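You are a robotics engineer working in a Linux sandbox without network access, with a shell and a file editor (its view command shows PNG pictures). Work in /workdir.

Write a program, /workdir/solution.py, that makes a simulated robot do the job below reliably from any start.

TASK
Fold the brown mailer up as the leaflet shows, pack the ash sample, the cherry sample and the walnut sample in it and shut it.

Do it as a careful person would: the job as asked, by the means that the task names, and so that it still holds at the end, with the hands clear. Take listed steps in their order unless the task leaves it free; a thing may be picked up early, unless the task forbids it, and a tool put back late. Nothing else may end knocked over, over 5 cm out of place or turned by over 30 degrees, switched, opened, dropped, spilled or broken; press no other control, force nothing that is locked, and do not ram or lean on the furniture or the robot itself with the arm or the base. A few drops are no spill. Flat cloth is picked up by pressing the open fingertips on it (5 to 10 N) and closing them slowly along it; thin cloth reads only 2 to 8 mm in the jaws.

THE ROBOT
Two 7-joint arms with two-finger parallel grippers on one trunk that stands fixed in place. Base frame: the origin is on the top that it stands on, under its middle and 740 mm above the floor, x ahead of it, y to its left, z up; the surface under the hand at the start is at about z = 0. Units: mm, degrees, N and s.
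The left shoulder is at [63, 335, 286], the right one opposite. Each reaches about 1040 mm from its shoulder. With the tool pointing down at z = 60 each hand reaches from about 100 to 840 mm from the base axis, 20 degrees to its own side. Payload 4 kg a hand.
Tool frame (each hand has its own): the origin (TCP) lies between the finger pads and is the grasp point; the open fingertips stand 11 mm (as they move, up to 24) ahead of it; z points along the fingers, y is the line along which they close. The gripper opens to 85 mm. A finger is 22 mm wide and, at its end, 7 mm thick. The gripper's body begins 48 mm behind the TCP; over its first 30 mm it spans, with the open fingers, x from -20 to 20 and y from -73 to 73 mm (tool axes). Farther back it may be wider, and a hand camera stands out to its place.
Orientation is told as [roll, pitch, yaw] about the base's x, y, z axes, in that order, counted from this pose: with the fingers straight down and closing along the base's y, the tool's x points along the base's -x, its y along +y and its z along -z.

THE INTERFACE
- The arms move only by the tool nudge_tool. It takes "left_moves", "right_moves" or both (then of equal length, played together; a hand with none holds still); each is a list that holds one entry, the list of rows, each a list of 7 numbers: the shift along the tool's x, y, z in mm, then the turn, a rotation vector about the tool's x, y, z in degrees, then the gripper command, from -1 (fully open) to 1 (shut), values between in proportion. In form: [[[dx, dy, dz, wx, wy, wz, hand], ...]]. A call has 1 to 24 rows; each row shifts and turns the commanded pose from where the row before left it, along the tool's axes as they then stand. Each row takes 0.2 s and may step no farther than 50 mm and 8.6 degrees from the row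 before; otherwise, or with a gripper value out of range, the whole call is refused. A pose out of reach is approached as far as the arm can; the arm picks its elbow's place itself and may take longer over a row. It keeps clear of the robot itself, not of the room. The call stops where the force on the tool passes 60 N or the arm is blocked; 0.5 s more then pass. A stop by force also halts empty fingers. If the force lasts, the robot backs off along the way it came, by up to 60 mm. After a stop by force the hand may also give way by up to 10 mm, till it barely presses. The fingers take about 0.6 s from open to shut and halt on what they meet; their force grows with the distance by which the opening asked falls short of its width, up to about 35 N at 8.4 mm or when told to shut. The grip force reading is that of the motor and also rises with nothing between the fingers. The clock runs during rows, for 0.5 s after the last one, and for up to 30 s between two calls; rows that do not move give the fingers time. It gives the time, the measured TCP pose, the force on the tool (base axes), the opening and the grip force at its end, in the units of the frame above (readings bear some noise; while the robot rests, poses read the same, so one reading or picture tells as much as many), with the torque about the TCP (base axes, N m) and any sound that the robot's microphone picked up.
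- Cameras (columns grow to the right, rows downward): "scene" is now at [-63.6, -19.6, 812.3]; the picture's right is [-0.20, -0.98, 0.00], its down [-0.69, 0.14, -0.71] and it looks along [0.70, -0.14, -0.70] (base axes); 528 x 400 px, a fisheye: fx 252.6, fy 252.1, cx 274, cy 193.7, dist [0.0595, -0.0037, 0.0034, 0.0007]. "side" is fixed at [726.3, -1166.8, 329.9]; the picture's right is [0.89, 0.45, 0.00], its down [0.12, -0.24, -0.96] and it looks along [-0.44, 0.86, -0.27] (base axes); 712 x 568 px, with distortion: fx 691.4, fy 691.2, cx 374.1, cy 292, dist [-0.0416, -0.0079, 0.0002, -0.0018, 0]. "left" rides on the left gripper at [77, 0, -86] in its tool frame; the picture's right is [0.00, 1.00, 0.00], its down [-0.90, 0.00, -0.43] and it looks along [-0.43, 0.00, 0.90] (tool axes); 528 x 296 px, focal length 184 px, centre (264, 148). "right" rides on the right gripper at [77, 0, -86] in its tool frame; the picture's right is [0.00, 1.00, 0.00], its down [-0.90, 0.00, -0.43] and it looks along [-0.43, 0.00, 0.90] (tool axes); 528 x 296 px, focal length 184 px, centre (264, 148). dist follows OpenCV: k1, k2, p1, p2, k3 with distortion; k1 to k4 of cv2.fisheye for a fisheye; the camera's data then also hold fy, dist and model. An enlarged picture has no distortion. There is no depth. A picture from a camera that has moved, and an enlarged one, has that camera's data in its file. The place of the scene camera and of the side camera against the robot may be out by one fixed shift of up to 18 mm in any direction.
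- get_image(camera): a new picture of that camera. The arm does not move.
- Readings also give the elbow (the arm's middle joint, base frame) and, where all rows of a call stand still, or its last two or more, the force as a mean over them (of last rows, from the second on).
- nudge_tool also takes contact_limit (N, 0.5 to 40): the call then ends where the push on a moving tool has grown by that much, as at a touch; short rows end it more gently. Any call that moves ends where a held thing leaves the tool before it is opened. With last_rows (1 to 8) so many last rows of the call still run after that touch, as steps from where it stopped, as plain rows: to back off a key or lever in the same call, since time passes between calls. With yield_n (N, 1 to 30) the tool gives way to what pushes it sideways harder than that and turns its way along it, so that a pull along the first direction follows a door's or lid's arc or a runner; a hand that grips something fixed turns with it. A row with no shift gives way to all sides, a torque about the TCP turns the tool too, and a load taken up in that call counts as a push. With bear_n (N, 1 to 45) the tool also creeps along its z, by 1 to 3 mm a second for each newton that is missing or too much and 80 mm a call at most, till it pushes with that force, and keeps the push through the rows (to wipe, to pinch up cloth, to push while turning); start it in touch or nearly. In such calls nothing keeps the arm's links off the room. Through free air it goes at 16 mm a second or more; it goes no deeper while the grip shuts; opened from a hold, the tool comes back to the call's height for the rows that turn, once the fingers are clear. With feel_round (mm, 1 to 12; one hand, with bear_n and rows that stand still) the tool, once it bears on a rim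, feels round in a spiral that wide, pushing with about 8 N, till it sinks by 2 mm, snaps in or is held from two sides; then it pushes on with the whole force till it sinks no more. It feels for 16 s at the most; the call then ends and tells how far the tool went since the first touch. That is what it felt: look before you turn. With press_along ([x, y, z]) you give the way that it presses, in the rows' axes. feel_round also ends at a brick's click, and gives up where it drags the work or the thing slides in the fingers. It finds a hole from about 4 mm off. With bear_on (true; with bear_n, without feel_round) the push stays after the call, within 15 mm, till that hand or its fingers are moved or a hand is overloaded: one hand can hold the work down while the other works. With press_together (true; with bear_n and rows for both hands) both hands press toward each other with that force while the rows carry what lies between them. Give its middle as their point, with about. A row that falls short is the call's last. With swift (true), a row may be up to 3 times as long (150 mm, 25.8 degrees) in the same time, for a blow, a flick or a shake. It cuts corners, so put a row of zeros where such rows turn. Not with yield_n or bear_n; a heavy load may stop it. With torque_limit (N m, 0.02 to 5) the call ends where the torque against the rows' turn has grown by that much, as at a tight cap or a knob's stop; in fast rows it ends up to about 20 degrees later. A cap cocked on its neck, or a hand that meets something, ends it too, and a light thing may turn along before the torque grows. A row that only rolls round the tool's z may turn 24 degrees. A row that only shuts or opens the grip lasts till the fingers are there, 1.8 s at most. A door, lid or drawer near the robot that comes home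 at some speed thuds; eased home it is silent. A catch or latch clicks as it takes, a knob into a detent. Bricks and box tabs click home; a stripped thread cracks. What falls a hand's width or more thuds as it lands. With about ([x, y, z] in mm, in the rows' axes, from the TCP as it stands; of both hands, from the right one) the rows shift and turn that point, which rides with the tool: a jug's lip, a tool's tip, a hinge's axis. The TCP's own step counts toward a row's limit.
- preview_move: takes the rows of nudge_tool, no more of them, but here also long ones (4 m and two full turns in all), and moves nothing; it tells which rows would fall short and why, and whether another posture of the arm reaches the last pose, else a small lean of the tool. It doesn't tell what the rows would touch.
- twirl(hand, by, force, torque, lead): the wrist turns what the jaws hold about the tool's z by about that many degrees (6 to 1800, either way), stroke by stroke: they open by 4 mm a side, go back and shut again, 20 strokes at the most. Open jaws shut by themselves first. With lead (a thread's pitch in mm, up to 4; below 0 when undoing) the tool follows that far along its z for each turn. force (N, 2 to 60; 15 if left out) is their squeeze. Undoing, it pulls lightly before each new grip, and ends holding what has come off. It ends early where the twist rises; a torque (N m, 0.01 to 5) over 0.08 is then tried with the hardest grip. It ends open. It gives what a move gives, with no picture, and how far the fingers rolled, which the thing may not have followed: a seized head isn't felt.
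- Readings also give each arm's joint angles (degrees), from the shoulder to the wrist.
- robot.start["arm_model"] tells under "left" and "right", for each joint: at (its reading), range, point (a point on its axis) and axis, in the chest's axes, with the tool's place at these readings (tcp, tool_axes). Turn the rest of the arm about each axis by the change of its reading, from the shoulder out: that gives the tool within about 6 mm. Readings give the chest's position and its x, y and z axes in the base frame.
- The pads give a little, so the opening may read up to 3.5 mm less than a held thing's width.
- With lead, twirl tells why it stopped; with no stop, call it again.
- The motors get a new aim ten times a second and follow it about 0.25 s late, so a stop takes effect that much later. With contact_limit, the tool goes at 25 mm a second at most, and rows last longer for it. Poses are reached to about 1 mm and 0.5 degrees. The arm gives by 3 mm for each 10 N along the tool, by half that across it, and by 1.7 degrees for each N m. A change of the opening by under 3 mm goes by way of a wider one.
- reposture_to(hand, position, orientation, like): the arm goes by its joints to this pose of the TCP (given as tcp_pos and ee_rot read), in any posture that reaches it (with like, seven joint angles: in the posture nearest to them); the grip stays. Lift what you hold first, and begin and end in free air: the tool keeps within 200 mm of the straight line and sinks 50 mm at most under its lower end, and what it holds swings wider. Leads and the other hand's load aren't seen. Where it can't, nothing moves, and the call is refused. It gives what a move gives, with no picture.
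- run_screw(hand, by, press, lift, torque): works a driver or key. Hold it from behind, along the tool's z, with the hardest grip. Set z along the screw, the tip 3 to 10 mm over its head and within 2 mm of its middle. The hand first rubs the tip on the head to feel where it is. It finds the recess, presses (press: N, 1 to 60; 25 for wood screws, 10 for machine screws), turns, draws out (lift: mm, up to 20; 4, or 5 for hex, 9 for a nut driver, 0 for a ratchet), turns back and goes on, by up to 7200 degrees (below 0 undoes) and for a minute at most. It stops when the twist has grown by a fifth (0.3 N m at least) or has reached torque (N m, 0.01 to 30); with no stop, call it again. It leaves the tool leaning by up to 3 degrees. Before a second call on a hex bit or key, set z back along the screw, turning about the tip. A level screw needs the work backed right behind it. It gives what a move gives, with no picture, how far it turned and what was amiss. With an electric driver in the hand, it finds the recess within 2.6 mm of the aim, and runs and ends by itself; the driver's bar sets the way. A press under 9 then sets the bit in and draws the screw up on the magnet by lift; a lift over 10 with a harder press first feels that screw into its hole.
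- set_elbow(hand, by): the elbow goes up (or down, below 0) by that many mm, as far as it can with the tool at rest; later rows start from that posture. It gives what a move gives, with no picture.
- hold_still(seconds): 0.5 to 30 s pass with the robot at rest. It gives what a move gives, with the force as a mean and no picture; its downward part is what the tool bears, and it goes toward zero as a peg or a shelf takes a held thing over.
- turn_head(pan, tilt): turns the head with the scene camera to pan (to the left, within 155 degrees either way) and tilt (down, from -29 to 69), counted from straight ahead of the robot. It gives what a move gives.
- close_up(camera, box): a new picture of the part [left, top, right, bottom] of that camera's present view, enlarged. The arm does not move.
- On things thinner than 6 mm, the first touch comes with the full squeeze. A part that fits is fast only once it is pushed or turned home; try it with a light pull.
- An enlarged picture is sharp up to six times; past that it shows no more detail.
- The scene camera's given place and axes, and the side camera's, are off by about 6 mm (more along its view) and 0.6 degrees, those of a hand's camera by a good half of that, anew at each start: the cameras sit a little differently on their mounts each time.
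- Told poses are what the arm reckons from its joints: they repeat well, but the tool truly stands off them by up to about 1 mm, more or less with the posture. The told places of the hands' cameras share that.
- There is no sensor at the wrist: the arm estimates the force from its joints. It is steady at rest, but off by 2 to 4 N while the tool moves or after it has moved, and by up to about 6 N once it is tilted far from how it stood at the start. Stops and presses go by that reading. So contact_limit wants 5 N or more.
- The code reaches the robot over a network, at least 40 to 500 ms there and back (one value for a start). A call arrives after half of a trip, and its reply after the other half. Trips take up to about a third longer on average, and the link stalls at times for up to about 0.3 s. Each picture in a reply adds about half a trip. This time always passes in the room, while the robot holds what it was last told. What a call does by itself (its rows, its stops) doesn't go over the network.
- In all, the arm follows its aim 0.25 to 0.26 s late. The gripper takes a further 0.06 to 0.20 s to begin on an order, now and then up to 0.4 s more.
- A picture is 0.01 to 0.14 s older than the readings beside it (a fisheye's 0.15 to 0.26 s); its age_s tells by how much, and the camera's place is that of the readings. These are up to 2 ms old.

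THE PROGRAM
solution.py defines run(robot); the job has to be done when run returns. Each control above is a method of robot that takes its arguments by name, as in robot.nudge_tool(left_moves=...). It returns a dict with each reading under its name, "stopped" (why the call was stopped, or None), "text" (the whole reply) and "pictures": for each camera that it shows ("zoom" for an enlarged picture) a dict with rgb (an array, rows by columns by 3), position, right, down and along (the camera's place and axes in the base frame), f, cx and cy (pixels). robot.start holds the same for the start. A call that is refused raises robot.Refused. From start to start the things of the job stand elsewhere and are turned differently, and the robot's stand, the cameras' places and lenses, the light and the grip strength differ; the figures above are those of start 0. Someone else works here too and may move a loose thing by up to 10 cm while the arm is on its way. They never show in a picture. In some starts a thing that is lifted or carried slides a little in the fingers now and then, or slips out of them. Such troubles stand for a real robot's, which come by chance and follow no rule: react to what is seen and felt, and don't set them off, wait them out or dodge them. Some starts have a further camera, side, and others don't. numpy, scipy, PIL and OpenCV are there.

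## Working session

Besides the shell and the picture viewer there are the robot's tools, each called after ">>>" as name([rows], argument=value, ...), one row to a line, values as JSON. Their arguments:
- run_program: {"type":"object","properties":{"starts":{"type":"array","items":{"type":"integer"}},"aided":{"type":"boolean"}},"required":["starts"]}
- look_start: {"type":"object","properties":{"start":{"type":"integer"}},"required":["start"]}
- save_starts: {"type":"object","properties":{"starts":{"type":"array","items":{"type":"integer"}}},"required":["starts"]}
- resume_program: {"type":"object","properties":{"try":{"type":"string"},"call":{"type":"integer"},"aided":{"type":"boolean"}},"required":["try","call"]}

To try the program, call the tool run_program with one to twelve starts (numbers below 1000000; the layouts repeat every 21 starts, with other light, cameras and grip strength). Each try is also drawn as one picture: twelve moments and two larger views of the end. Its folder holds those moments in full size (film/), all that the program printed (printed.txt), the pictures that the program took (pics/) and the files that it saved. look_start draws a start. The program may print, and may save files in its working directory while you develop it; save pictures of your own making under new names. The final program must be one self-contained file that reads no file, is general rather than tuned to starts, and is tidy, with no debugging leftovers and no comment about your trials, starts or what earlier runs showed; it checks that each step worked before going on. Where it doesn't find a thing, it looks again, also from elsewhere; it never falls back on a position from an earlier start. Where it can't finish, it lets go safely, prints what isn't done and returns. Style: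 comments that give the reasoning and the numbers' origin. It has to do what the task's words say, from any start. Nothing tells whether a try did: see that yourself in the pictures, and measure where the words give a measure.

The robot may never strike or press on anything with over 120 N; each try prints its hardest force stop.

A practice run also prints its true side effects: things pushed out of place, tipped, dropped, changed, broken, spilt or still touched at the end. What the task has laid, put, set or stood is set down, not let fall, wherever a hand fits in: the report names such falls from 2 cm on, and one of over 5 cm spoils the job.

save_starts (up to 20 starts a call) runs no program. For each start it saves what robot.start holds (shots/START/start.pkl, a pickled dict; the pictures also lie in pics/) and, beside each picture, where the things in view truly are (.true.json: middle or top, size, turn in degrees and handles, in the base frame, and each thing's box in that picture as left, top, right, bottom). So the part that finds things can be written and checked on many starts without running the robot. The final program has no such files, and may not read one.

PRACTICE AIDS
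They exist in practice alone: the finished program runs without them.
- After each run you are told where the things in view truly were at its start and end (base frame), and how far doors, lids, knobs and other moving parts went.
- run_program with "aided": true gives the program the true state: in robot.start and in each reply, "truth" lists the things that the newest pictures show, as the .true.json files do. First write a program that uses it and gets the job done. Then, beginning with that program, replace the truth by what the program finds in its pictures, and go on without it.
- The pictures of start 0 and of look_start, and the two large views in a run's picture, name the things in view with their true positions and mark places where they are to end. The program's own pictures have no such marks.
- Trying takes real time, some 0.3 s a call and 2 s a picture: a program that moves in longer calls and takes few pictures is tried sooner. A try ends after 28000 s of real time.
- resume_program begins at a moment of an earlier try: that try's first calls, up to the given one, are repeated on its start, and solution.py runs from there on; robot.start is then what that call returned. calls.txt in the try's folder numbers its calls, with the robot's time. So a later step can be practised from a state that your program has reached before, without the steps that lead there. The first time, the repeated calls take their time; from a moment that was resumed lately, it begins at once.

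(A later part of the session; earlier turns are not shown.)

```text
truly, parts that move: brown mailer right back ear turns from 90 (shut) to 0 (open) degrees: 0 at the start, -63.1 to 153.5 on the way, 89.5 at the end; brown mailer right outer wall turns from 90 (shut) to 0 (open) degrees: 0 at the start, 0 to 90.5 on the way, 89.6 at the end; brown mailer right lid wing turns from 90 (shut) to 0 (open) degrees: 0 at the start, -0.8 to 152.6 on the way, 90.7 at the end; brown mailer right wall top turns from 90 (shut) to 0 (open) degrees: 0 at the start, 0 to 91.5 on the way, 86.7 at the end; brown mailer right inner wall turns from 90 (shut) to 0 (open) degrees: 0 at the start, 0 to 129.8 on the way, 92.7 at the end; brown mailer back wall turns from 90 (shut) to 0 (open) degrees: -0 at the start, -0.1 to 156.5 on the way, 86.4 at the end; brown mailer lid turns from 90 (shut) to 0 (open) degrees: -0 at the start, -77.9 to 95.8 on the way, 95.7 at the end; brown mailer right front ear turns from 90 (shut) to 0 (open) degrees: -0 at the start, -2.5 to 152.3 on the way, 89.5 at the end
The mailer is folded, packed and shut.

start 203: the program ran to its end; ended at 842 s after 488 calls; force stops 0; side effects: none; picture: runs/074_start203/film.png
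truly, at the start (base frame, mm): brown mailer middle [249.0, -394.0, 2.0], turned -53.0 degrees; ash sample middle [485.0, -612.0, 8.0], turned 75.0 degrees; brown mailer inside top [252.0, -392.0, 3.0], turned -53.0 degrees; cherry sample middle [467.0, -492.0, 8.0], turned -130.0 degrees; walnut sample middle [546.0, -727.0, 8.0], turned -121.0 degrees; leaflet middle [568.0, -115.0, 133.0], turned -49.0 degrees; brown mailer right inner wall middle [377.0, -565.0, 2.0], turned to 0.0 degrees (shut 90.0, open 0.0); brown mailer right wall top middle [354.0, -535.0, 2.0], turned to 0.0 degrees (shut 90.0, open 0.0); brown mailer right outer wall middle [332.0, -505.0, 2.0], turned to 0.0 degrees (shut 90.0, open 0.0); brown mailer right back ear middle [401.0, -440.0, 2.0], turned to 0.0 degrees (shut 90.0, open 0.0); brown mailer right lid wing middle [473.0, -374.0, 2.0], turned to 0.0 degrees (shut 90.0, open 0.0); brown mailer right front ear middle [250.0, -553.0, 2.0], turned to -0.0 degrees (shut 90.0, open 0.0); brown mailer tuck flap middle [474.0, -226.0, 2.0], turned to -0.0 degrees (shut 90.0, open 0.0); brown mailer back wall middle [326.0, -337.0, 2.0], turned to -0.0 degrees (shut 90.0, open 0.0); brown mailer left lid wing middle [331.0, -186.0, 2.0], turned to 0.0 degrees (shut 90.0, open 0.0); brown mailer lid middle [402.0, -280.0, 2.0], turned to -0.0 degrees (shut 90.0, open 0.0)
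truly, at the end (base frame, mm): brown mailer middle [461.0, -424.0, 2.0], turned 89.0 degrees; ash sample middle [458.0, -372.0, 11.0], turned 179.0 degrees; brown mailer inside top [457.0, -424.0, 3.0], turned 89.0 degrees; cherry sample middle [455.0, -480.0, 11.0], turned 178.0 degrees; walnut sample middle [457.0, -426.0, 11.0], turned 178.0 degrees; brown mailer right wall top middle [464.0, -324.0, 71.0], turned to 87.4 degrees (shut 90.0, open 0.0); leaflet middle [568.0, -115.0, 133.0], turned -49.0 degrees; brown mailer lid middle [455.0, -424.0, 70.0], turned to 95.3 degrees (shut 90.0, open 0.0); brown mailer right outer wall middle [464.0, -321.0, 36.0], turned to 89.6 degrees (shut 90.0, open 0.0); brown mailer right front ear middle [501.0, -325.0, 37.0], turned to 89.5 degrees (shut 90.0, open 0.0); brown mailer right lid wing middle [457.0, -332.0, 44.0], turned to 90.5 degrees (shut 90.0, open 0.0); brown mailer right inner wall middle [464.0, -328.0, 37.0], turned to 92.0 degrees (shut 90.0, open 0.0); brown mailer right back ear middle [427.0, -323.0, 37.0], turned to 89.5 degrees (shut 90.0, open 0.0); brown mailer left wall top middle [459.0, -525.0, 71.0], turned to 85.7 degrees (shut 90.0, open 0.0); brown mailer tuck flap middle [517.0, -426.0, 38.0], turned to 83.5 degrees (shut 90.0, open 0.0); brown mailer front wall middle [526.0, -426.0, 36.0], turned to 84.6 degrees (shut 90.0, open 0.0)
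truly, parts that move: brown mailer right inner wall turns from 90 (shut) to 0 (open) degrees: 0 at the start, 0 to 129.6 on the way, 92 at the end; brown mailer right wall top turns from 90 (shut) to 0 (open) degrees: 0 at the start, -0.1 to 91.1 on the way, 87.4 at the end; brown mailer right outer wall turns from 90 (shut) to 0 (open) degrees: 0 at the start, 0 to 90.6 on the way, 89.6 at the end; brown mailer right back ear turns from 90 (shut) to 0 (open) degrees: 0 at the start, -50.1 to 156.1 on the way, 89.5 at the end; brown mailer right lid wing turns from 90 (shut) to 0 (open) degrees: 0 at the start, 0 to 152.4 on the way, 90.5 at the end; brown mailer right front ear turns from 90 (shut) to 0 (open) degrees: -0 at the start, -22.3 to 152.8 on the way, 89.5 at the end; brown mailer tuck flap turns from 90 (shut) to 0 (open) degrees: -0 at the start, -0 to 102.3 on the way, 83.5 at the end; brown mailer back wall turns from 90 (shut) to 0 (open) degrees: -0 at the start, -0 to 152.6 on the way, 85.5 at the end
The mailer is folded, packed and shut.

start 204: the program ran to its end; ended at 785 s after 492 calls; force stops 0; side effects: none; picture: runs/074_start204/film.png
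truly, at the start (base frame, mm): brown mailer middle [303.0, -323.0, 2.0], turned 60.0 degrees; ash sample middle [381.0, -592.0, 8.0], turned 131.0 degrees; brown mailer inside top [300.0, -321.0, 3.0], turned 60.0 degrees; cherry sample middle [463.0, -476.0, 8.0], turned -87.0 degrees; walnut sample middle [625.0, -433.0, 8.0], turned 79.0 degrees; leaflet middle [491.0, -12.0, 133.0], turned -44.0 degrees; brown mailer left front ear middle [322.0, -481.0, 2.0], turned to -0.0 degrees (shut 90.0, open 0.0); brown mailer right inner wall middle [410.0, -138.0, 2.0], turned to 0.0 degrees (shut 90.0, open 0.0); brown mailer front wall middle [386.0, -371.0, 2.0], turned to 0.0 degrees (shut 90.0, open 0.0); brown mailer right wall top middle [391.0, -170.0, 2.0], turned to 0.0 degrees (shut 90.0, open 0.0); brown mailer left wall top middle [215.0, -475.0, 2.0], turned to 0.0 degrees (shut 90.0, open 0.0); brown mailer left outer wall middle [234.0, -442.0, 2.0], turned to 0.0 degrees (shut 90.0, open 0.0); brown mailer left inner wall middle [197.0, -507.0, 2.0], turned to 0.0 degrees (shut 90.0, open 0.0); brown mailer right outer wall middle [372.0, -203.0, 2.0], turned to 0.0 degrees (shut 90.0, open 0.0); brown mailer right front ear middle [449.0, -260.0, 2.0], turned to -0.0 degrees (shut 90.0, open 0.0); brown mailer right back ear middle [285.0, -165.0, 2.0], turned to 0.0 degrees (shut 90.0, open 0.0)
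truly, at the end (base frame, mm): brown mailer middle [461.0, -425.0, 2.0], turned 89.0 degrees; ash sample middle [456.0, -374.0, 11.0], turned 179.0 degrees; brown mailer inside top [457.0, -425.0, 3.0], turned 89.0 degrees; cherry sample middle [456.0, -481.0, 11.0], turned -2.0 degrees; walnut sample middle [456.0, -425.0, 11.0], turned 179.0 degrees; brown mailer right wall top middle [463.0, -324.0, 71.0], turned to 85.3 degrees (shut 90.0, open 0.0); brown mailer lid middle [454.0, -425.0, 68.0], turned to 96.3 degrees (shut 90.0, open 0.0); brown mailer right outer wall middle [463.0, -321.0, 36.0], turned to 89.6 degrees (shut 90.0, open 0.0); brown mailer right front ear middle [500.0, -325.0, 37.0], turned to 89.5 degrees (shut 90.0, open 0.0); brown mailer right inner wall middle [463.0, -328.0, 37.0], turned to 94.1 degrees (shut 90.0, open 0.0); brown mailer right lid wing middle [456.0, -333.0, 42.0], turned to 90.6 degrees (shut 90.0, open 0.0); brown mailer right back ear middle [427.0, -324.0, 37.0], turned to 89.5 degrees (shut 90.0, open 0.0); brown mailer left wall top middle [458.0, -525.0, 71.0], turned to 83.7 degrees (shut 90.0, open 0.0); brown mailer tuck flap middle [516.0, -426.0, 35.0], turned to 82.6 degrees (shut 90.0, open 0.0); brown mailer front wall middle [525.0, -426.0, 36.0], turned to 84.7 degrees (shut 90.0, open 0.0); brown mailer left lid wing middle [452.0, -516.0, 42.0], turned to 90.2 degrees (shut 90.0, open 0.0)
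truly, parts that move: brown mailer left front ear turns from 90 (shut) to 0 (open) degrees: -0 at the start, -20.5 to 151.7 on the way, 89.5 at the end; brown mailer right inner wall turns from 90 (shut) to 0 (open) degrees: 0 at the start, 0 to 131.4 on the way, 94.1 at the end; brown mailer front wall turns from 90 (shut) to 0 (open) degrees: 0 at the start, 0 to 143.9 on the way, 84.7 at the end; brown mailer right wall top turns from 90 (shut) to 0 (open) degrees: 0 at the start, 0 to 91 on the way, 85.3 at the end; brown mailer left wall top turns from 90 (shut) to 0 (open) degrees: 0 at the start, -0.4 to 91.3 on the way, 83.7 at the end; brown mailer left outer wall turns from 90 (shut) to 0 (open) degrees: 0 at the start, -0.1 to 90.7 on the way, 89.6 at the end; brown mailer left inner wall turns from 90 (shut) to 0 (open) degrees: 0 at the start, 0 to 128 on the way, 95.6 at the end; brown mailer right outer wall turns from 90 (shut) to 0 (open) degrees: 0 at the start, 0 to 90.6 on the way, 89.6 at the end
The mailer is folded, packed and shut.

start 205: the program ran to its end; ended at 773 s after 486 calls; force stops 0; side effects: none; picture: runs/074_start205/film.png
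truly, at the start (base frame, mm): brown mailer middle [280.0, -393.0, 2.0], turned -73.0 degrees; ash sample middle [507.0, -560.0, 8.0], turned -16.0 degrees; brown mailer inside top [284.0, -392.0, 3.0], turned -73.0 degrees; cherry sample middle [697.0, -540.0, 8.0], turned -124.0 degrees; walnut sample middle [593.0, -491.0, 8.0], turned 156.0 degrees; leaflet middle [530.0, -57.0, 133.0], turned -41.0 degrees; brown mailer right back ear middle [408.0, -488.0, 2.0], turned to 0.0 degrees (shut 90.0, open 0.0); brown mailer right lid wing middle [497.0, -451.0, 2.0], turned to 0.0 degrees (shut 90.0, open 0.0); brown mailer right outer wall middle [320.0, -526.0, 2.0], turned to 0.0 degrees (shut 90.0, open 0.0); brown mailer left lid wing middle [429.0, -225.0, 2.0], turned to 0.0 degrees (shut 90.0, open 0.0); brown mailer right wall top middle [331.0, -562.0, 2.0], turned to 0.0 degrees (shut 90.0, open 0.0); brown mailer back wall middle [372.0, -366.0, 2.0], turned to -0.0 degrees (shut 90.0, open 0.0); brown mailer left back ear middle [334.0, -244.0, 2.0], turned to 0.0 degrees (shut 90.0, open 0.0); brown mailer right inner wall middle [342.0, -597.0, 2.0], turned to 0.0 degrees (shut 90.0, open 0.0); brown mailer left inner wall middle [219.0, -189.0, 2.0], turned to 0.0 degrees (shut 90.0, open 0.0); brown mailer lid middle [463.0, -338.0, 2.0], turned to -0.0 degrees (shut 90.0, open 0.0)
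truly, at the end (base frame, mm): brown mailer middle [461.0, -426.0, 2.0], turned 89.0 degrees; ash sample middle [455.0, -373.0, 11.0], turned 0.0 degrees; brown mailer inside top [457.0, -426.0, 3.0], turned 89.0 degrees; cherry sample middle [454.0, -481.0, 11.0], turned 179.0 degrees; walnut sample middle [453.0, -426.0, 11.0], turned 179.0 degrees; brown mailer right wall top middle [462.0, -326.0, 71.0], turned to 87.8 degrees (shut 90.0, open 0.0); brown mailer lid middle [454.0, -426.0, 70.0], turned to 95.4 degrees (shut 90.0, open 0.0); brown mailer right outer wall middle [462.0, -323.0, 36.0], turned to 89.6 degrees (shut 90.0, open 0.0); brown mailer right front ear middle [499.0, -327.0, 37.0], turned to 89.5 degrees (shut 90.0, open 0.0); brown mailer right lid wing middle [455.0, -335.0, 44.0], turned to 90.7 degrees (shut 90.0, open 0.0); brown mailer right inner wall middle [462.0, -330.0, 37.0], turned to 91.6 degrees (shut 90.0, open 0.0); brown mailer right back ear middle [426.0, -326.0, 37.0], turned to 89.5 degrees (shut 90.0, open 0.0); brown mailer left wall top middle [459.0, -527.0, 71.0], turned to 83.3 degrees (shut 90.0, open 0.0); brown mailer tuck flap middle [516.0, -427.0, 38.0], turned to 83.4 degrees (shut 90.0, open 0.0); leaflet middle [530.0, -57.0, 133.0], turned -41.0 degrees; brown mailer front wall middle [525.0, -427.0, 36.0], turned to 84.7 degrees (shut 90.0, open 0.0)
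truly, parts that move: brown mailer right back ear turns from 90 (shut) to 0 (open) degrees: 0 at the start, -62.2 to 153.5 on the way, 89.5 at the end; brown mailer right lid wing turns from 90 (shut) to 0 (open) degrees: 0 at the start, -0.5 to 152.9 on the way, 90.7 at the end; brown mailer right outer wall turns from 90 (shut) to 0 (open) degrees: 0 at the start, 0 to 90.5 on the way, 89.6 at the end; brown mailer left lid wing turns from 90 (shut) to 0 (open) degrees: 0 at the start, 0 to 154.8 on the way, 91.6 at the end; brown mailer right wall top turns from 90 (shut) to 0 (open) degrees: 0 at the start, 0 to 91.4 on the way, 87.8 at the end; brown mailer back wall turns from 90 (shut) to 0 (open) degrees: -0 at the start, -0 to 156.2 on the way, 85.3 at the end; brown mailer left back ear turns from 90 (shut) to 0 (open) degrees: 0 at the start, -62.2 to 154.2 on the way, 89.5 at the end; brown mailer right inner wall turns from 90 (shut) to 0 (open) degrees: 0 at the start, 0 to 131.9 on the way, 91.6 at the end
The mailer is folded, packed and shut.

start 206: the program ran to its end; ended at 848 s after 451 calls; force stops 0; side effects: none; picture: runs/074_start206/film.png
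truly, at the start (base frame, mm): brown mailer middle [282.0, -366.0, 2.0], turned -170.0 degrees; ash sample middle [453.0, -730.0, 8.0], turned 83.0 degrees; brown mailer inside top [282.0, -370.0, 3.0], turned -170.0 degrees; cherry sample middle [518.0, -658.0, 8.0], turned 145.0 degrees; walnut sample middle [663.0, -526.0, 8.0], turned -173.0 degrees; leaflet middle [531.0, -78.0, 133.0], turned -41.0 degrees; brown mailer left lid wing middle [432.0, -532.0, 2.0], turned to 0.0 degrees (shut 90.0, open 0.0); brown mailer left back ear middle [424.0, -436.0, 2.0], turned to 0.0 degrees (shut 90.0, open 0.0); brown mailer lid middle [316.0, -553.0, 2.0], turned to 0.0 degrees (shut 90.0, open 0.0); brown mailer tuck flap middle [333.0, -642.0, 2.0], turned to -0.0 degrees (shut 90.0, open 0.0); brown mailer left wall top middle [454.0, -334.0, 2.0], turned to 0.0 degrees (shut 90.0, open 0.0); brown mailer back wall middle [299.0, -460.0, 2.0], turned to -0.0 degrees (shut 90.0, open 0.0); brown mailer left inner wall middle [491.0, -327.0, 2.0], turned to 0.0 degrees (shut 90.0, open 0.0); brown mailer left outer wall middle [417.0, -341.0, 2.0], turned to 0.0 degrees (shut 90.0, open 0.0); brown mailer left front ear middle [390.0, -249.0, 2.0], turned to -0.0 degrees (shut 90.0, open 0.0); brown mailer right lid wing middle [200.0, -575.0, 2.0], turned to 0.0 degrees (shut 90.0, open 0.0)
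truly, at the end (base frame, mm): brown mailer middle [460.0, -423.0, 2.0], turned 89.0 degrees; ash sample middle [453.0, -370.0, 11.0], turned 179.0 degrees; brown mailer inside top [456.0, -423.0, 3.0], turned 89.0 degrees; cherry sample middle [453.0, -481.0, 11.0], turned -179.0 degrees; walnut sample middle [459.0, -424.0, 11.0], turned 180.0 degrees; brown mailer right wall top middle [462.0, -323.0, 71.0], turned to 87.7 degrees (shut 90.0, open 0.0); brown mailer lid middle [452.0, -423.0, 69.0], turned to 96.2 degrees (shut 90.0, open 0.0); brown mailer right outer wall middle [462.0, -320.0, 36.0], turned to 89.6 degrees (shut 90.0, open 0.0); brown mailer right front ear middle [499.0, -324.0, 37.0], turned to 89.5 degrees (shut 90.0, open 0.0); brown mailer right lid wing middle [453.0, -331.0, 44.0], turned to 90.3 degrees (shut 90.0, open 0.0); brown mailer right inner wall middle [461.0, -327.0, 37.0], turned to 91.7 degrees (shut 90.0, open 0.0); leaflet middle [531.0, -78.0, 133.0], turned -41.0 degrees; brown mailer right back ear middle [424.0, -323.0, 37.0], turned to 89.5 degrees (shut 90.0, open 0.0); brown mailer left wall top middle [459.0, -524.0, 71.0], turned to 85.1 degrees (shut 90.0, open 0.0); brown mailer tuck flap middle [515.0, -424.0, 38.0], turned to 82.4 degrees (shut 90.0, open 0.0); brown mailer front wall middle [525.0, -424.0, 36.0], turned to 84.7 degrees (shut 90.0, open 0.0)
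truly, parts that move: brown mailer left lid wing turns from 90 (shut) to 0 (open) degrees: 0 at the start, 0 to 152.3 on the way, 90.2 at the end; brown mailer left back ear turns from 90 (shut) to 0 (open) degrees: 0 at the start, -52.1 to 149.8 on the way, 89.5 at the end; brown mailer lid turns from 90 (shut) to 0 (open) degrees: 0 at the start, -74.5 to 96.2 on the way, 96.2 at the end; brown mailer tuck flap turns from 90 (shut) to 0 (open) degrees: -0 at the start, -0 to 101.2 on the way, 82.4 at the end; brown mailer left wall top turns from 90 (shut) to 0 (open) degrees: 0 at the start, -0.6 to 91.5 on the way, 85.1 at the end; brown mailer back wall turns from 90 (shut) to 0 (open) degrees: -0 at the start, -0 to 153.1 on the way, 84.5 at the end; brown mailer left inner wall turns from 90 (shut) to 0 (open) degrees: 0 at the start, 0 to 128 on the way, 94.1 at the end; brown mailer left outer wall turns from 90 (shut) to 0 (open) degrees: 0 at the start, 0 to 90.8 on the way, 89.6 at the end
The mailer is folded, packed and shut.

start 207: the program ran to its end; ended at 902 s after 516 calls; force stops 1, the hardest at 60 N; side effects: none; picture: runs/074_start207/film.png
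truly, at the start (base frame, mm): brown mailer middle [241.0, -414.0, 2.0], turned -35.0 degrees; ash sample middle [375.0, -664.0, 8.0], turned 127.0 degrees; brown mailer inside top [243.0, -411.0, 3.0], turned -35.0 degrees; cherry sample middle [552.0, -578.0, 8.0], turned 98.0 degrees; walnut sample middle [621.0, -485.0, 8.0], turned 121.0 degrees; leaflet middle [570.0, -111.0, 133.0], turned -44.0 degrees; brown mailer tuck flap middle [403.0, -184.0, 2.0], turned to -0.0 degrees (shut 90.0, open 0.0); brown mailer right inner wall middle [415.0, -537.0, 2.0], turned to 0.0 degrees (shut 90.0, open 0.0); brown mailer right wall top middle [385.0, -516.0, 2.0], turned to 0.0 degrees (shut 90.0, open 0.0); brown mailer right front ear middle [291.0, -565.0, 2.0], turned to -0.0 degrees (shut 90.0, open 0.0); brown mailer right outer wall middle [354.0, -494.0, 2.0], turned to 0.0 degrees (shut 90.0, open 0.0); brown mailer lid middle [350.0, -259.0, 2.0], turned to -0.0 degrees (shut 90.0, open 0.0); brown mailer left lid wing middle [254.0, -191.0, 2.0], turned to 0.0 degrees (shut 90.0, open 0.0); brown mailer right back ear middle [400.0, -410.0, 2.0], turned to 0.0 degrees (shut 90.0, open 0.0); brown mailer right lid wing middle [447.0, -326.0, 2.0], turned to 0.0 degrees (shut 90.0, open 0.0); brown mailer front wall middle [186.0, -493.0, 2.0], turned to 0.0 degrees (shut 90.0, open 0.0)
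truly, at the end (base frame, mm): brown mailer middle [460.0, -426.0, 2.0], turned 89.0 degrees; ash sample middle [455.0, -372.0, 11.0], turned 178.0 degrees; brown mailer inside top [456.0, -426.0, 3.0], turned 89.0 degrees; cherry sample middle [454.0, -481.0, 11.0], turned 179.0 degrees; walnut sample middle [453.0, -426.0, 11.0], turned 179.0 degrees; brown mailer right wall top middle [463.0, -326.0, 71.0], turned to 88.0 degrees (shut 90.0, open 0.0); brown mailer lid middle [453.0, -426.0, 69.0], turned to 96.2 degrees (shut 90.0, open 0.0); leaflet middle [570.0, -111.0, 133.0], turned -44.0 degrees; brown mailer right outer wall middle [463.0, -322.0, 36.0], turned to 89.6 degrees (shut 90.0, open 0.0); brown mailer right front ear middle [500.0, -327.0, 37.0], turned to 89.5 degrees (shut 90.0, open 0.0); brown mailer right lid wing middle [455.0, -335.0, 43.0], turned to 91.6 degrees (shut 90.0, open 0.0); brown mailer right inner wall middle [463.0, -330.0, 37.0], turned to 91.4 degrees (shut 90.0, open 0.0); brown mailer right back ear middle [426.0, -325.0, 37.0], turned to 89.5 degrees (shut 90.0, open 0.0); brown mailer left wall top middle [458.0, -526.0, 71.0], turned to 84.6 degrees (shut 90.0, open 0.0); brown mailer tuck flap middle [516.0, -427.0, 37.0], turned to 82.5 degrees (shut 90.0, open 0.0); brown mailer front wall middle [525.0, -428.0, 36.0], turned to 84.8 degrees (shut 90.0, open 0.0)
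truly, parts that move: brown mailer tuck flap turns from 90 (shut) to 0 (open) degrees: -0 at the start, -0 to 101.3 on the way, 82.5 at the end; brown mailer right inner wall turns from 90 (shut) to 0 (open) degrees: 0 at the start, 0 to 130.9 on the way, 91.4 at the end; brown mailer right wall top turns from 90 (shut) to 0 (open) degrees: 0 at the start, -0.2 to 91.9 on the way, 88 at the end; brown mailer right front ear turns from 90 (shut) to 0 (open) degrees: -0 at the start, -20.5 to 152.9 on the way, 89.5 at the end; brown mailer right outer wall turns from 90 (shut) to 0 (open) degrees: 0 at the start, -0.1 to 90.6 on the way, 89.6 at the end; brown mailer lid turns from 90 (shut) to 0 (open) degrees: -0 at the start, -74.9 to 96.2 on the way, 96.2 at the end; brown mailer left lid wing turns from 90 (shut) to 0 (open) degrees: 0 at the start, 0 to 153.1 on the way, 90.6 at the end; brown mailer right back ear turns from 90 (shut) to 0 (open) degrees: 0 at the start, -53.5 to 154.7 on the way, 89.5 at the end
The mailer is folded, packed and shut.

start 208: the program ran to its end; ended at 819 s after 490 calls; force stops 0; side effects: none; picture: runs/074_start208/film.png
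truly, at the start (base frame, mm): brown mailer middle [246.0, -436.0, 2.0], turned -28.0 degrees; ash sample middle [506.0, -748.0, 8.0], turned 8.0 degrees; brown mailer inside top [248.0, -433.0, 3.0], turned -28.0 degrees; cherry sample middle [462.0, -636.0, 8.0], turned -149.0 degrees; walnut sample middle [584.0, -410.0, 8.0], turned -108.0 degrees; brown mailer right inner wall middle [435.0, -535.0, 2.0], turned to 0.0 degrees (shut 90.0, open 0.0); brown mailer right wall top middle [402.0, -518.0, 2.0], turned to 0.0 degrees (shut 90.0, open 0.0); brown mailer right front ear middle [315.0, -579.0, 2.0], turned to -0.0 degrees (shut 90.0, open 0.0); brown mailer tuck flap middle [377.0, -187.0, 2.0], turned to -0.0 degrees (shut 90.0, open 0.0); brown mailer right outer wall middle [368.0, -500.0, 2.0], turned to 0.0 degrees (shut 90.0, open 0.0); leaflet middle [611.0, -135.0, 133.0], turned -44.0 degrees; brown mailer left lid wing middle [230.0, -212.0, 2.0], turned to 0.0 degrees (shut 90.0, open 0.0); brown mailer lid middle [334.0, -267.0, 2.0], turned to -0.0 degrees (shut 90.0, open 0.0); brown mailer right back ear middle [403.0, -411.0, 2.0], turned to 0.0 degrees (shut 90.0, open 0.0); brown mailer front wall middle [202.0, -521.0, 2.0], turned to 0.0 degrees (shut 90.0, open 0.0); brown mailer right lid wing middle [439.0, -322.0, 2.0], turned to 0.0 degrees (shut 90.0, open 0.0)
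truly, at the end (base frame, mm): brown mailer middle [461.0, -425.0, 2.0], turned 89.0 degrees; ash sample middle [455.0, -368.0, 11.0], turned -1.0 degrees; brown mailer inside top [457.0, -425.0, 3.0], turned 89.0 degrees; cherry sample middle [454.0, -483.0, 11.0], turned 179.0 degrees; walnut sample middle [454.0, -426.0, 11.0], turned -1.0 degrees; brown mailer right wall top middle [464.0, -325.0, 71.0], turned to 87.5 degrees (shut 90.0, open 0.0); brown mailer lid middle [455.0, -425.0, 68.0], turned to 96.0 degrees (shut 90.0, open 0.0); brown mailer right outer wall middle [464.0, -322.0, 36.0], turned to 89.6 degrees (shut 90.0, open 0.0); brown mailer right front ear middle [501.0, -326.0, 37.0], turned to 89.5 degrees (shut 90.0, open 0.0); brown mailer right inner wall middle [464.0, -329.0, 37.0], turned to 91.9 degrees (shut 90.0, open 0.0); brown mailer right lid wing middle [457.0, -334.0, 43.0], turned to 90.9 degrees (shut 90.0, open 0.0); brown mailer right back ear middle [427.0, -324.0, 37.0], turned to 89.5 degrees (shut 90.0, open 0.0); leaflet middle [611.0, -135.0, 133.0], turned -44.0 degrees; brown mailer left wall top middle [459.0, -525.0, 71.0], turned to 84.1 degrees (shut 90.0, open 0.0); brown mailer tuck flap middle [517.0, -427.0, 36.0], turned to 82.9 degrees (shut 90.0, open 0.0); brown mailer front wall middle [526.0, -427.0, 36.0], turned to 84.5 degrees (shut 90.0, open 0.0)
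truly, parts that move: brown mailer right inner wall turns from 90 (shut) to 0 (open) degrees: 0 at the start, 0 to 130.9 on the way, 91.9 at the end; brown mailer right wall top turns from 90 (shut) to 0 (open) degrees: 0 at the start, 0 to 91.1 on the way, 87.5 at the end; brown mailer right front ear turns from 90 (shut) to 0 (open) degrees: -0 at the start, -1.5 to 152.5 on the way, 89.5 at the end; brown mailer tuck flap turns from 90 (shut) to 0 (open) degrees: -0 at the start, -0 to 102.3 on the way, 82.9 at the end; brown mailer right outer wall turns from 90 (shut) to 0 (open) degrees: 0 at the start, 0 to 90.6 on the way, 89.6 at the end; brown mailer left lid wing turns from 90 (shut) to 0 (open) degrees: 0 at the start, 0 to 152.2 on the way, 90 at the end; brown mailer lid turns from 90 (shut) to 0 (open) degrees: -0 at the start, -77.7 to 96 on the way, 96 at the end; brown mailer right back ear turns from 90 (shut) to 0 (open) degrees: 0 at the start, -61 to 154.2 on the way, 89.5 at the end
The mailer is folded, packed and shut.

start 209: the program ran to its end; ended at 792 s after 497 calls; force stops 1, the hardest at 60 N; side effects: none; picture: runs/074_start209/film.png
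truly, at the start (base frame, mm): brown mailer middle [247.0, -407.0, 2.0], turned -49.0 degrees; ash sample middle [482.0, -709.0, 8.0], turned -24.0 degrees; brown mailer inside top [250.0, -404.0, 3.0], turned -49.0 degrees; cherry sample middle [565.0, -640.0, 8.0], turned -63.0 degrees; walnut sample middle [566.0, -511.0, 8.0], turned -53.0 degrees; leaflet middle [583.0, -113.0, 133.0], turned -45.0 degrees; brown mailer right inner wall middle [387.0, -567.0, 2.0], turned to 0.0 degrees (shut 90.0, open 0.0); brown mailer right wall top middle [363.0, -539.0, 2.0], turned to 0.0 degrees (shut 90.0, open 0.0); brown mailer right back ear middle [402.0, -441.0, 2.0], turned to 0.0 degrees (shut 90.0, open 0.0); brown mailer right outer wall middle [338.0, -511.0, 2.0], turned to 0.0 degrees (shut 90.0, open 0.0); brown mailer right lid wing middle [469.0, -370.0, 2.0], turned to 0.0 degrees (shut 90.0, open 0.0); brown mailer right front ear middle [259.0, -565.0, 2.0], turned to -0.0 degrees (shut 90.0, open 0.0); brown mailer tuck flap middle [460.0, -222.0, 2.0], turned to -0.0 degrees (shut 90.0, open 0.0); brown mailer back wall middle [320.0, -343.0, 2.0], turned to -0.0 degrees (shut 90.0, open 0.0); brown mailer lid middle [391.0, -282.0, 2.0], turned to -0.0 degrees (shut 90.0, open 0.0); brown mailer left lid wing middle [314.0, -192.0, 2.0], turned to 0.0 degrees (shut 90.0, open 0.0)
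truly, at the end (base frame, mm): brown mailer middle [462.0, -423.0, 2.0], turned 89.0 degrees; ash sample middle [458.0, -369.0, 11.0], turned -2.0 degrees; brown mailer inside top [458.0, -423.0, 3.0], turned 89.0 degrees; cherry sample middle [458.0, -477.0, 11.0], turned -1.0 degrees; walnut sample middle [455.0, -423.0, 11.0], turned -1.0 degrees; brown mailer right wall top middle [464.0, -323.0, 71.0], turned to 81.7 degrees (shut 90.0, open 0.0); brown mailer lid middle [455.0, -423.0, 68.0], turned to 97.1 degrees (shut 90.0, open 0.0); brown mailer right outer wall middle [464.0, -320.0, 36.0], turned to 89.6 degrees (shut 90.0, open 0.0); leaflet middle [583.0, -113.0, 133.0], turned -45.0 degrees; brown mailer right front ear middle [502.0, -324.0, 37.0], turned to 89.5 degrees (shut 90.0, open 0.0); brown mailer right inner wall middle [464.0, -327.0, 38.0], turned to 97.7 degrees (shut 90.0, open 0.0); brown mailer right lid wing middle [456.0, -332.0, 42.0], turned to 91.7 degrees (shut 90.0, open 0.0); brown mailer right back ear middle [428.0, -323.0, 37.0], turned to 89.5 degrees (shut 90.0, open 0.0); brown mailer left wall top middle [460.0, -524.0, 71.0], turned to 84.1 degrees (shut 90.0, open 0.0); brown mailer tuck flap middle [518.0, -425.0, 35.0], turned to 81.8 degrees (shut 90.0, open 0.0); brown mailer front wall middle [527.0, -425.0, 36.0], turned to 84.5 degrees (shut 90.0, open 0.0)
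truly, parts that move: brown mailer right inner wall turns from 90 (shut) to 0 (open) degrees: 0 at the start, -0.1 to 129 on the way, 97.7 at the end; brown mailer right wall top turns from 90 (shut) to 0 (open) degrees: 0 at the start, -0.1 to 90.4 on the way, 81.7 at the end; brown mailer right back ear turns from 90 (shut) to 0 (open) degrees: 0 at the start, -52.3 to 152.8 on the way, 89.5 at the end; brown mailer right outer wall turns from 90 (shut) to 0 (open) degrees: 0 at the start, 0 to 90.6 on the way, 89.6 at the end; brown mailer right lid wing turns from 90 (shut) to 0 (open) degrees: 0 at the start, -0.3 to 154.8 on the way, 91.7 at the end; brown mailer right front ear turns from 90 (shut) to 0 (open) degrees: -0 at the start, -20.5 to 152.2 on the way, 89.5 at the end; brown mailer tuck flap turns from 90 (shut) to 0 (open) degrees: -0 at the start, -0 to 101.3 on the way, 81.8 at the end; brown mailer back wall turns from 90 (shut) to 0 (open) degrees: -0 at the start, -0 to 153.2 on the way, 85 at the end
The mailer is folded, packed and shut.

start 210: the program ran to its end; ended at 819 s after 499 calls; force stops 0; side effects: none; picture: runs/074_start210/film.png
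truly, at the start (base frame, mm): brown mailer middle [239.0, -404.0, 2.0], turned -21.0 degrees; ash sample middle [667.0, -482.0, 8.0], turned 148.0 degrees; brown mailer inside top [241.0, -400.0, 3.0], turned -21.0 degrees; cherry sample middle [419.0, -668.0, 8.0], turned 150.0 degrees; walnut sample middle [563.0, -633.0, 8.0], turned -171.0 degrees; brown mailer right inner wall middle [439.0, -480.0, 2.0], turned to 0.0 degrees (shut 90.0, open 0.0); brown mailer right wall top middle [404.0, -466.0, 2.0], turned to 0.0 degrees (shut 90.0, open 0.0); brown mailer right front ear middle [325.0, -538.0, 2.0], turned to -0.0 degrees (shut 90.0, open 0.0); brown mailer right outer wall middle [368.0, -453.0, 2.0], turned to 0.0 degrees (shut 90.0, open 0.0); leaflet middle [559.0, -108.0, 133.0], turned -45.0 degrees; brown mailer right back ear middle [392.0, -361.0, 2.0], turned to 0.0 degrees (shut 90.0, open 0.0); brown mailer front wall middle [205.0, -493.0, 2.0], turned to 0.0 degrees (shut 90.0, open 0.0); brown mailer tuck flap middle [339.0, -141.0, 2.0], turned to -0.0 degrees (shut 90.0, open 0.0); brown mailer right lid wing middle [417.0, -267.0, 2.0], turned to 0.0 degrees (shut 90.0, open 0.0); brown mailer back wall middle [274.0, -314.0, 2.0], turned to -0.0 degrees (shut 90.0, open 0.0); brown mailer lid middle [307.0, -226.0, 2.0], turned to -0.0 degrees (shut 90.0, open 0.0)
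truly, at the end (base frame, mm): brown mailer middle [463.0, -423.0, 2.0], turned 89.0 degrees; ash sample middle [455.0, -359.0, 11.0], turned 179.0 degrees; brown mailer inside top [459.0, -423.0, 3.0], turned 89.0 degrees; cherry sample middle [454.0, -482.0, 11.0], turned 179.0 degrees; walnut sample middle [457.0, -422.0, 11.0], turned 179.0 degrees; brown mailer right wall top middle [465.0, -323.0, 71.0], turned to 86.1 degrees (shut 90.0, open 0.0); leaflet middle [559.0, -108.0, 133.0], turned -45.0 degrees; brown mailer lid middle [456.0, -423.0, 68.0], turned to 96.7 degrees (shut 90.0, open 0.0); brown mailer right outer wall middle [465.0, -319.0, 36.0], turned to 89.6 degrees (shut 90.0, open 0.0); brown mailer right front ear middle [502.0, -323.0, 37.0], turned to 89.5 degrees (shut 90.0, open 0.0); brown mailer right inner wall middle [465.0, -326.0, 37.0], turned to 93.2 degrees (shut 90.0, open 0.0); brown mailer right lid wing middle [457.0, -331.0, 42.0], turned to 91.5 degrees (shut 90.0, open 0.0); brown mailer right back ear middle [429.0, -322.0, 37.0], turned to 89.5 degrees (shut 90.0, open 0.0); brown mailer left wall top middle [461.0, -523.0, 71.0], turned to 84.5 degrees (shut 90.0, open 0.0); brown mailer tuck flap middle [519.0, -424.0, 35.0], turned to 82.3 degrees (shut 90.0, open 0.0); brown mailer front wall middle [528.0, -424.0, 36.0], turned to 84.7 degrees (shut 90.0, open 0.0)
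truly, parts that move: brown mailer right inner wall turns from 90 (shut) to 0 (open) degrees: 0 at the start, 0 to 129.2 on the way, 93.2 at the end; brown mailer right wall top turns from 90 (shut) to 0 (open) degrees: 0 at the start, 0 to 91.5 on the way, 86.1 at the end; brown mailer right front ear turns from 90 (shut) to 0 (open) degrees: -0 at the start, -20.4 to 154.2 on the way, 89.5 at the end; brown mailer right outer wall turns from 90 (shut) to 0 (open) degrees: 0 at the start, -0.1 to 90.6 on the way, 89.6 at the end; brown mailer right back ear turns from 90 (shut) to 0 (open) degrees: 0 at the start, -51.3 to 153.5 on the way, 89.5 at the end; brown mailer front wall turns from 90 (shut) to 0 (open) degrees: 0 at the start, 0 to 143.8 on the way, 84.7 at the end; brown mailer tuck flap turns from 90 (shut) to 0 (open) degrees: -0 at the start, -0 to 102.7 on the way, 82.3 at the end; brown mailer right lid wing turns from 90 (shut) to 0 (open) degrees: 0 at the start, -0.4 to 154.1 on the way, 91.5 at the end
The mailer is folded, packed and shut.

start 211: the program ran to its end; ended at 815 s after 503 calls; force stops 0; side effects: none; picture: runs/074_start211/film.png
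truly, at the start (base frame, mm): brown mailer middle [292.0, -469.0, 2.0], turned -57.0 degrees; ash sample middle [479.0, -772.0, 8.0], turned 53.0 degrees; brown mailer inside top [295.0, -467.0, 3.0], turned -57.0 degrees; cherry sample middle [510.0, -609.0, 8.0], turned -65.0 degrees; walnut sample middle [672.0, -452.0, 8.0], turned -139.0 degrees; brown mailer right wall top middle [389.0, -616.0, 2.0], turned to 0.0 degrees (shut 90.0, open 0.0); leaflet middle [582.0, -104.0, 133.0], turned -43.0 degrees; brown mailer right outer wall middle [368.0, -584.0, 2.0], turned to 0.0 degrees (shut 90.0, open 0.0); brown mailer right inner wall middle [409.0, -647.0, 2.0], turned to 0.0 degrees (shut 90.0, open 0.0); brown mailer right back ear middle [441.0, -524.0, 2.0], turned to 0.0 degrees (shut 90.0, open 0.0); brown mailer right front ear middle [283.0, -628.0, 2.0], turned to -0.0 degrees (shut 90.0, open 0.0); brown mailer right lid wing middle [516.0, -463.0, 2.0], turned to 0.0 degrees (shut 90.0, open 0.0); brown mailer back wall middle [372.0, -416.0, 2.0], turned to -0.0 degrees (shut 90.0, open 0.0); brown mailer left lid wing middle [387.0, -266.0, 2.0], turned to 0.0 degrees (shut 90.0, open 0.0); brown mailer front wall middle [212.0, -522.0, 2.0], turned to 0.0 degrees (shut 90.0, open 0.0); brown mailer lid middle [451.0, -364.0, 2.0], turned to -0.0 degrees (shut 90.0, open 0.0)
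truly, at the end (base frame, mm): brown mailer middle [461.0, -424.0, 2.0], turned 89.0 degrees; ash sample middle [457.0, -367.0, 11.0], turned 0.0 degrees; brown mailer inside top [457.0, -424.0, 3.0], turned 89.0 degrees; cherry sample middle [456.0, -481.0, 11.0], turned 0.0 degrees; walnut sample middle [454.0, -424.0, 11.0], turned 179.0 degrees; brown mailer right wall top middle [462.0, -324.0, 71.0], turned to 86.4 degrees (shut 90.0, open 0.0); brown mailer lid middle [453.0, -424.0, 69.0], turned to 96.4 degrees (shut 90.0, open 0.0); brown mailer right outer wall middle [462.0, -320.0, 36.0], turned to 89.6 degrees (shut 90.0, open 0.0); brown mailer right front ear middle [499.0, -324.0, 37.0], turned to 89.5 degrees (shut 90.0, open 0.0); brown mailer right lid wing middle [454.0, -332.0, 43.0], turned to 90.6 degrees (shut 90.0, open 0.0); brown mailer right inner wall middle [462.0, -328.0, 37.0], turned to 93.0 degrees (shut 90.0, open 0.0); leaflet middle [582.0, -104.0, 133.0], turned -43.0 degrees; brown mailer right back ear middle [425.0, -323.0, 37.0], turned to 89.5 degrees (shut 90.0, open 0.0); brown mailer left wall top middle [459.0, -524.0, 71.0], turned to 84.1 degrees (shut 90.0, open 0.0); brown mailer tuck flap middle [516.0, -425.0, 36.0], turned to 82.5 degrees (shut 90.0, open 0.0); brown mailer front wall middle [525.0, -425.0, 36.0], turned to 84.6 degrees (shut 90.0, open 0.0)
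truly, parts that move: brown mailer right wall top turns from 90 (shut) to 0 (open) degrees: 0 at the start, -0.1 to 91 on the way, 86.4 at the end; brown mailer right outer wall turns from 90 (shut) to 0 (open) degrees: 0 at the start, 0 to 90.6 on the way, 89.6 at the end; brown mailer right inner wall turns from 90 (shut) to 0 (open) degrees: 0 at the start, -0.1 to 130.1 on the way, 93 at the end; brown mailer right back ear turns from 90 (shut) to 0 (open) degrees: 0 at the start, -56 to 153 on the way, 89.5 at the end; brown mailer right front ear turns from 90 (shut) to 0 (open) degrees: -0 at the start, -18.6 to 151.7 on the way, 89.5 at the end; brown mailer right lid wing turns from 90 (shut) to 0 (open) degrees: 0 at the start, -0.1 to 152.7 on the way, 90.6 at the end; brown mailer back wall turns from 90 (shut) to 0 (open) degrees: -0 at the start, -0 to 154.3 on the way, 85.2 at the end; brown mailer left lid wing turns from 90 (shut) to 0 (open) degrees: 0 at the start, 0 to 152.3 on the way, 90.2 at the end
The mailer is folded, packed and shut.
```

```bash
cd /workdir && wc -l solution.py && ls -la solution.py && python3 -m py_compile solution.py && echo compiled && ls runs | grep '^074' && ls runs/074_start200 && grep -nE "open\(|pickle|truth|imwrite|\.save\(|np\.load|import " solution.py | head -30
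```

```text
1888 solution.py
-rw-r--r-- 1 agent agent 93076 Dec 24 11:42 solution.py
compiled
074_start200
074_start201
074_start202
074_start203
074_start204
074_start205
074_start206
074_start207
074_start208
074_start209
074_start210
074_start211
calls.txt
film
film.png
pics
printed.txt
solution.py
14:import math
15:import re
16:from contextlib import suppress
17:from functools import partial
19:import numpy as np
20:import cv2
21:from scipy.linalg import block_diag
22:from scipy.spatial.transform import Rotation
```

```bash
cd /workdir && for s in 200 201 202 203 204 205 206 207 208 209 210 211; do echo "=== $s"; cat runs/074_start$s/printed.txt | tail -25; done | cut -c1-200 | head -220
```

```text
=== 200
The mailer is folded, packed and shut.
=== 201
The mailer is folded, packed and shut.
=== 202
The mailer is folded, packed and shut.
=== 203
The mailer is folded, packed and shut.
=== 204
The mailer is folded, packed and shut.
=== 205
The mailer is folded, packed and shut.
=== 206
The mailer is folded, packed and shut.
=== 207
The mailer is folded, packed and shut.
=== 208
The mailer is folded, packed and shut.
=== 209
The mailer is folded, packed and shut.
=== 210
The mailer is folded, packed and shut.
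=== 211
The mailer is folded, packed and shut.
```

View /workdir/runs/074_start200/film.png

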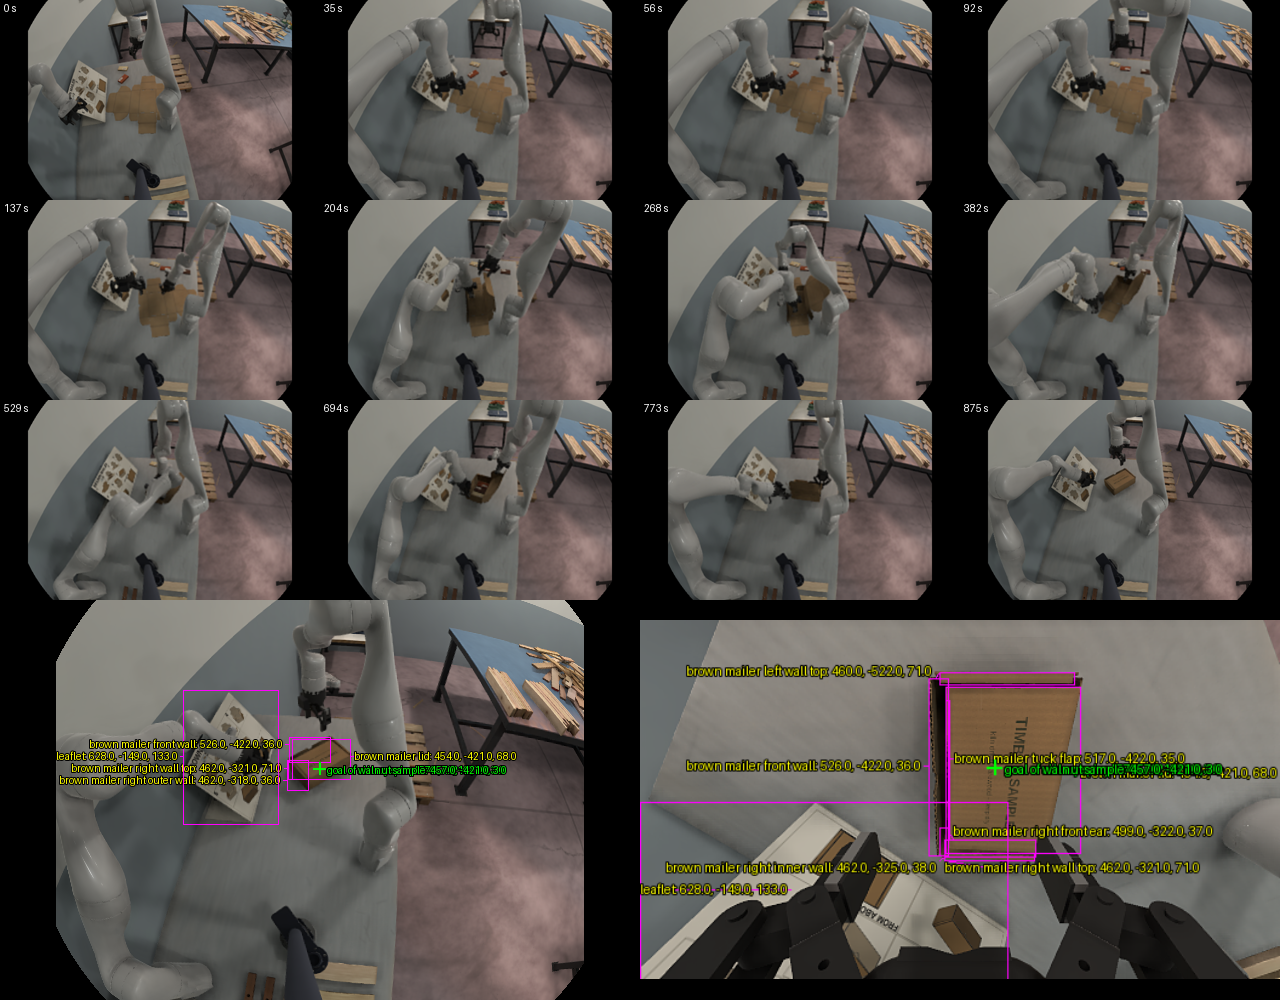

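View /workdir/runs/074_start209/film.png

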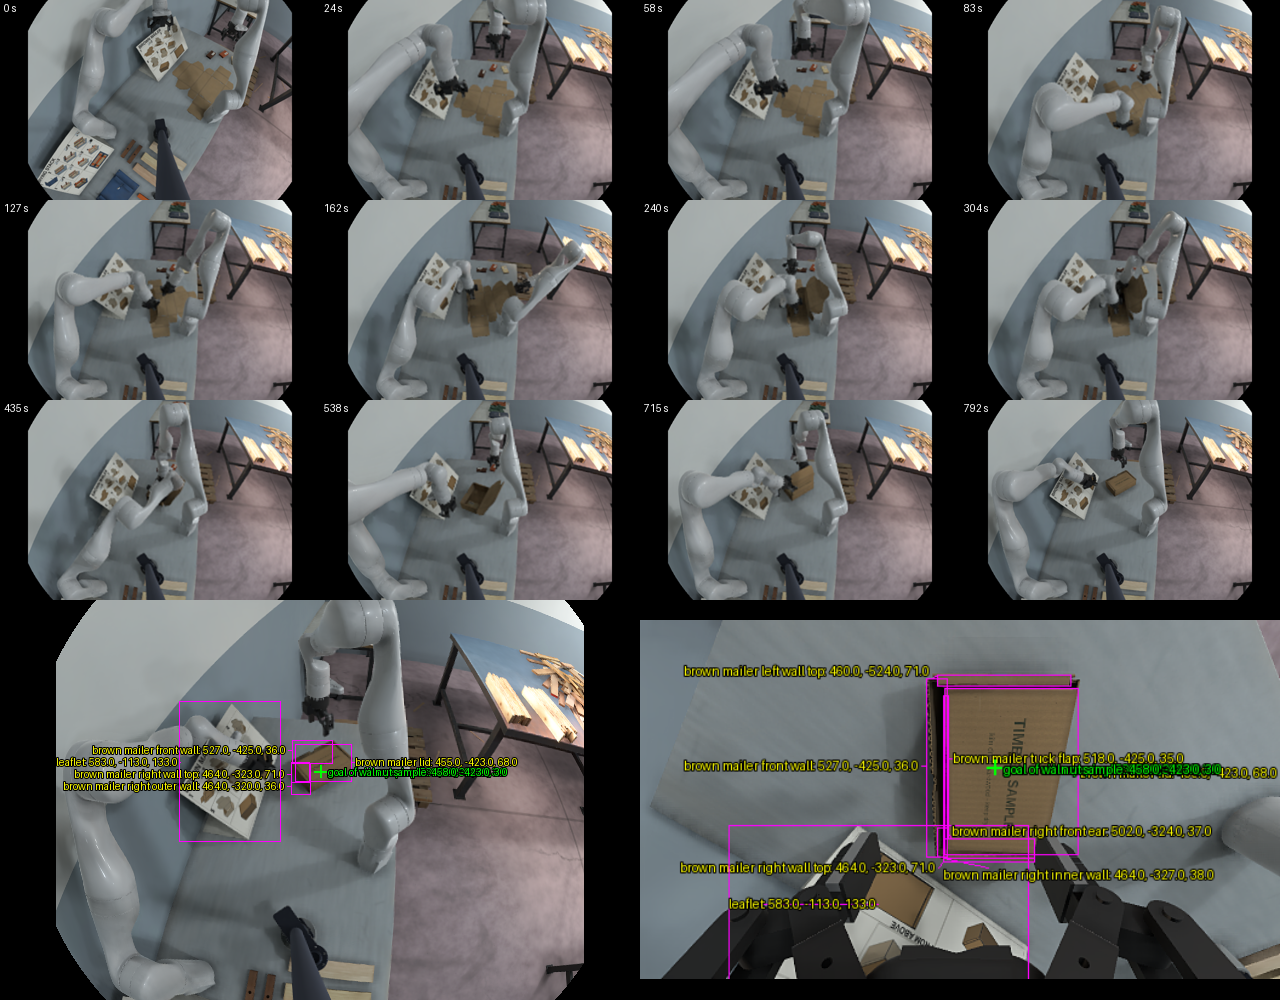

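```bash
cd /workdir && cmp solution.py runs/074_start200/solution.py && echo same; head -8 runs/074_start200/calls.txt | cut -c1-250; for s in 200 201 202 203 204 205 206 207 208 209 210 211; do echo "=== $s: $(wc -l < runs/074_start$s/calls.txt)"; grep -inE "force|60|leav|slip|left the" runs/074_start$s/calls.txt | grep -iE "stop|force|slip|left the" | cut -c1-220 | head -8; done
```

```text
same
1 1.3 s turn_head
2 1.6 s get_image
3 2.6 s nudge_tool
4 9.9 s reposture_to
5 19.2 s reposture_to
6 20.1 s nudge_tool
7 20.3 s close_up
8 20.6 s get_image
=== 200: 488
=== 201: 496
=== 202: 492
=== 203: 488
=== 204: 492
=== 205: 486
=== 206: 451
=== 207: 516
=== 208: 490
=== 209: 497
=== 210: 499
=== 211: 503
```

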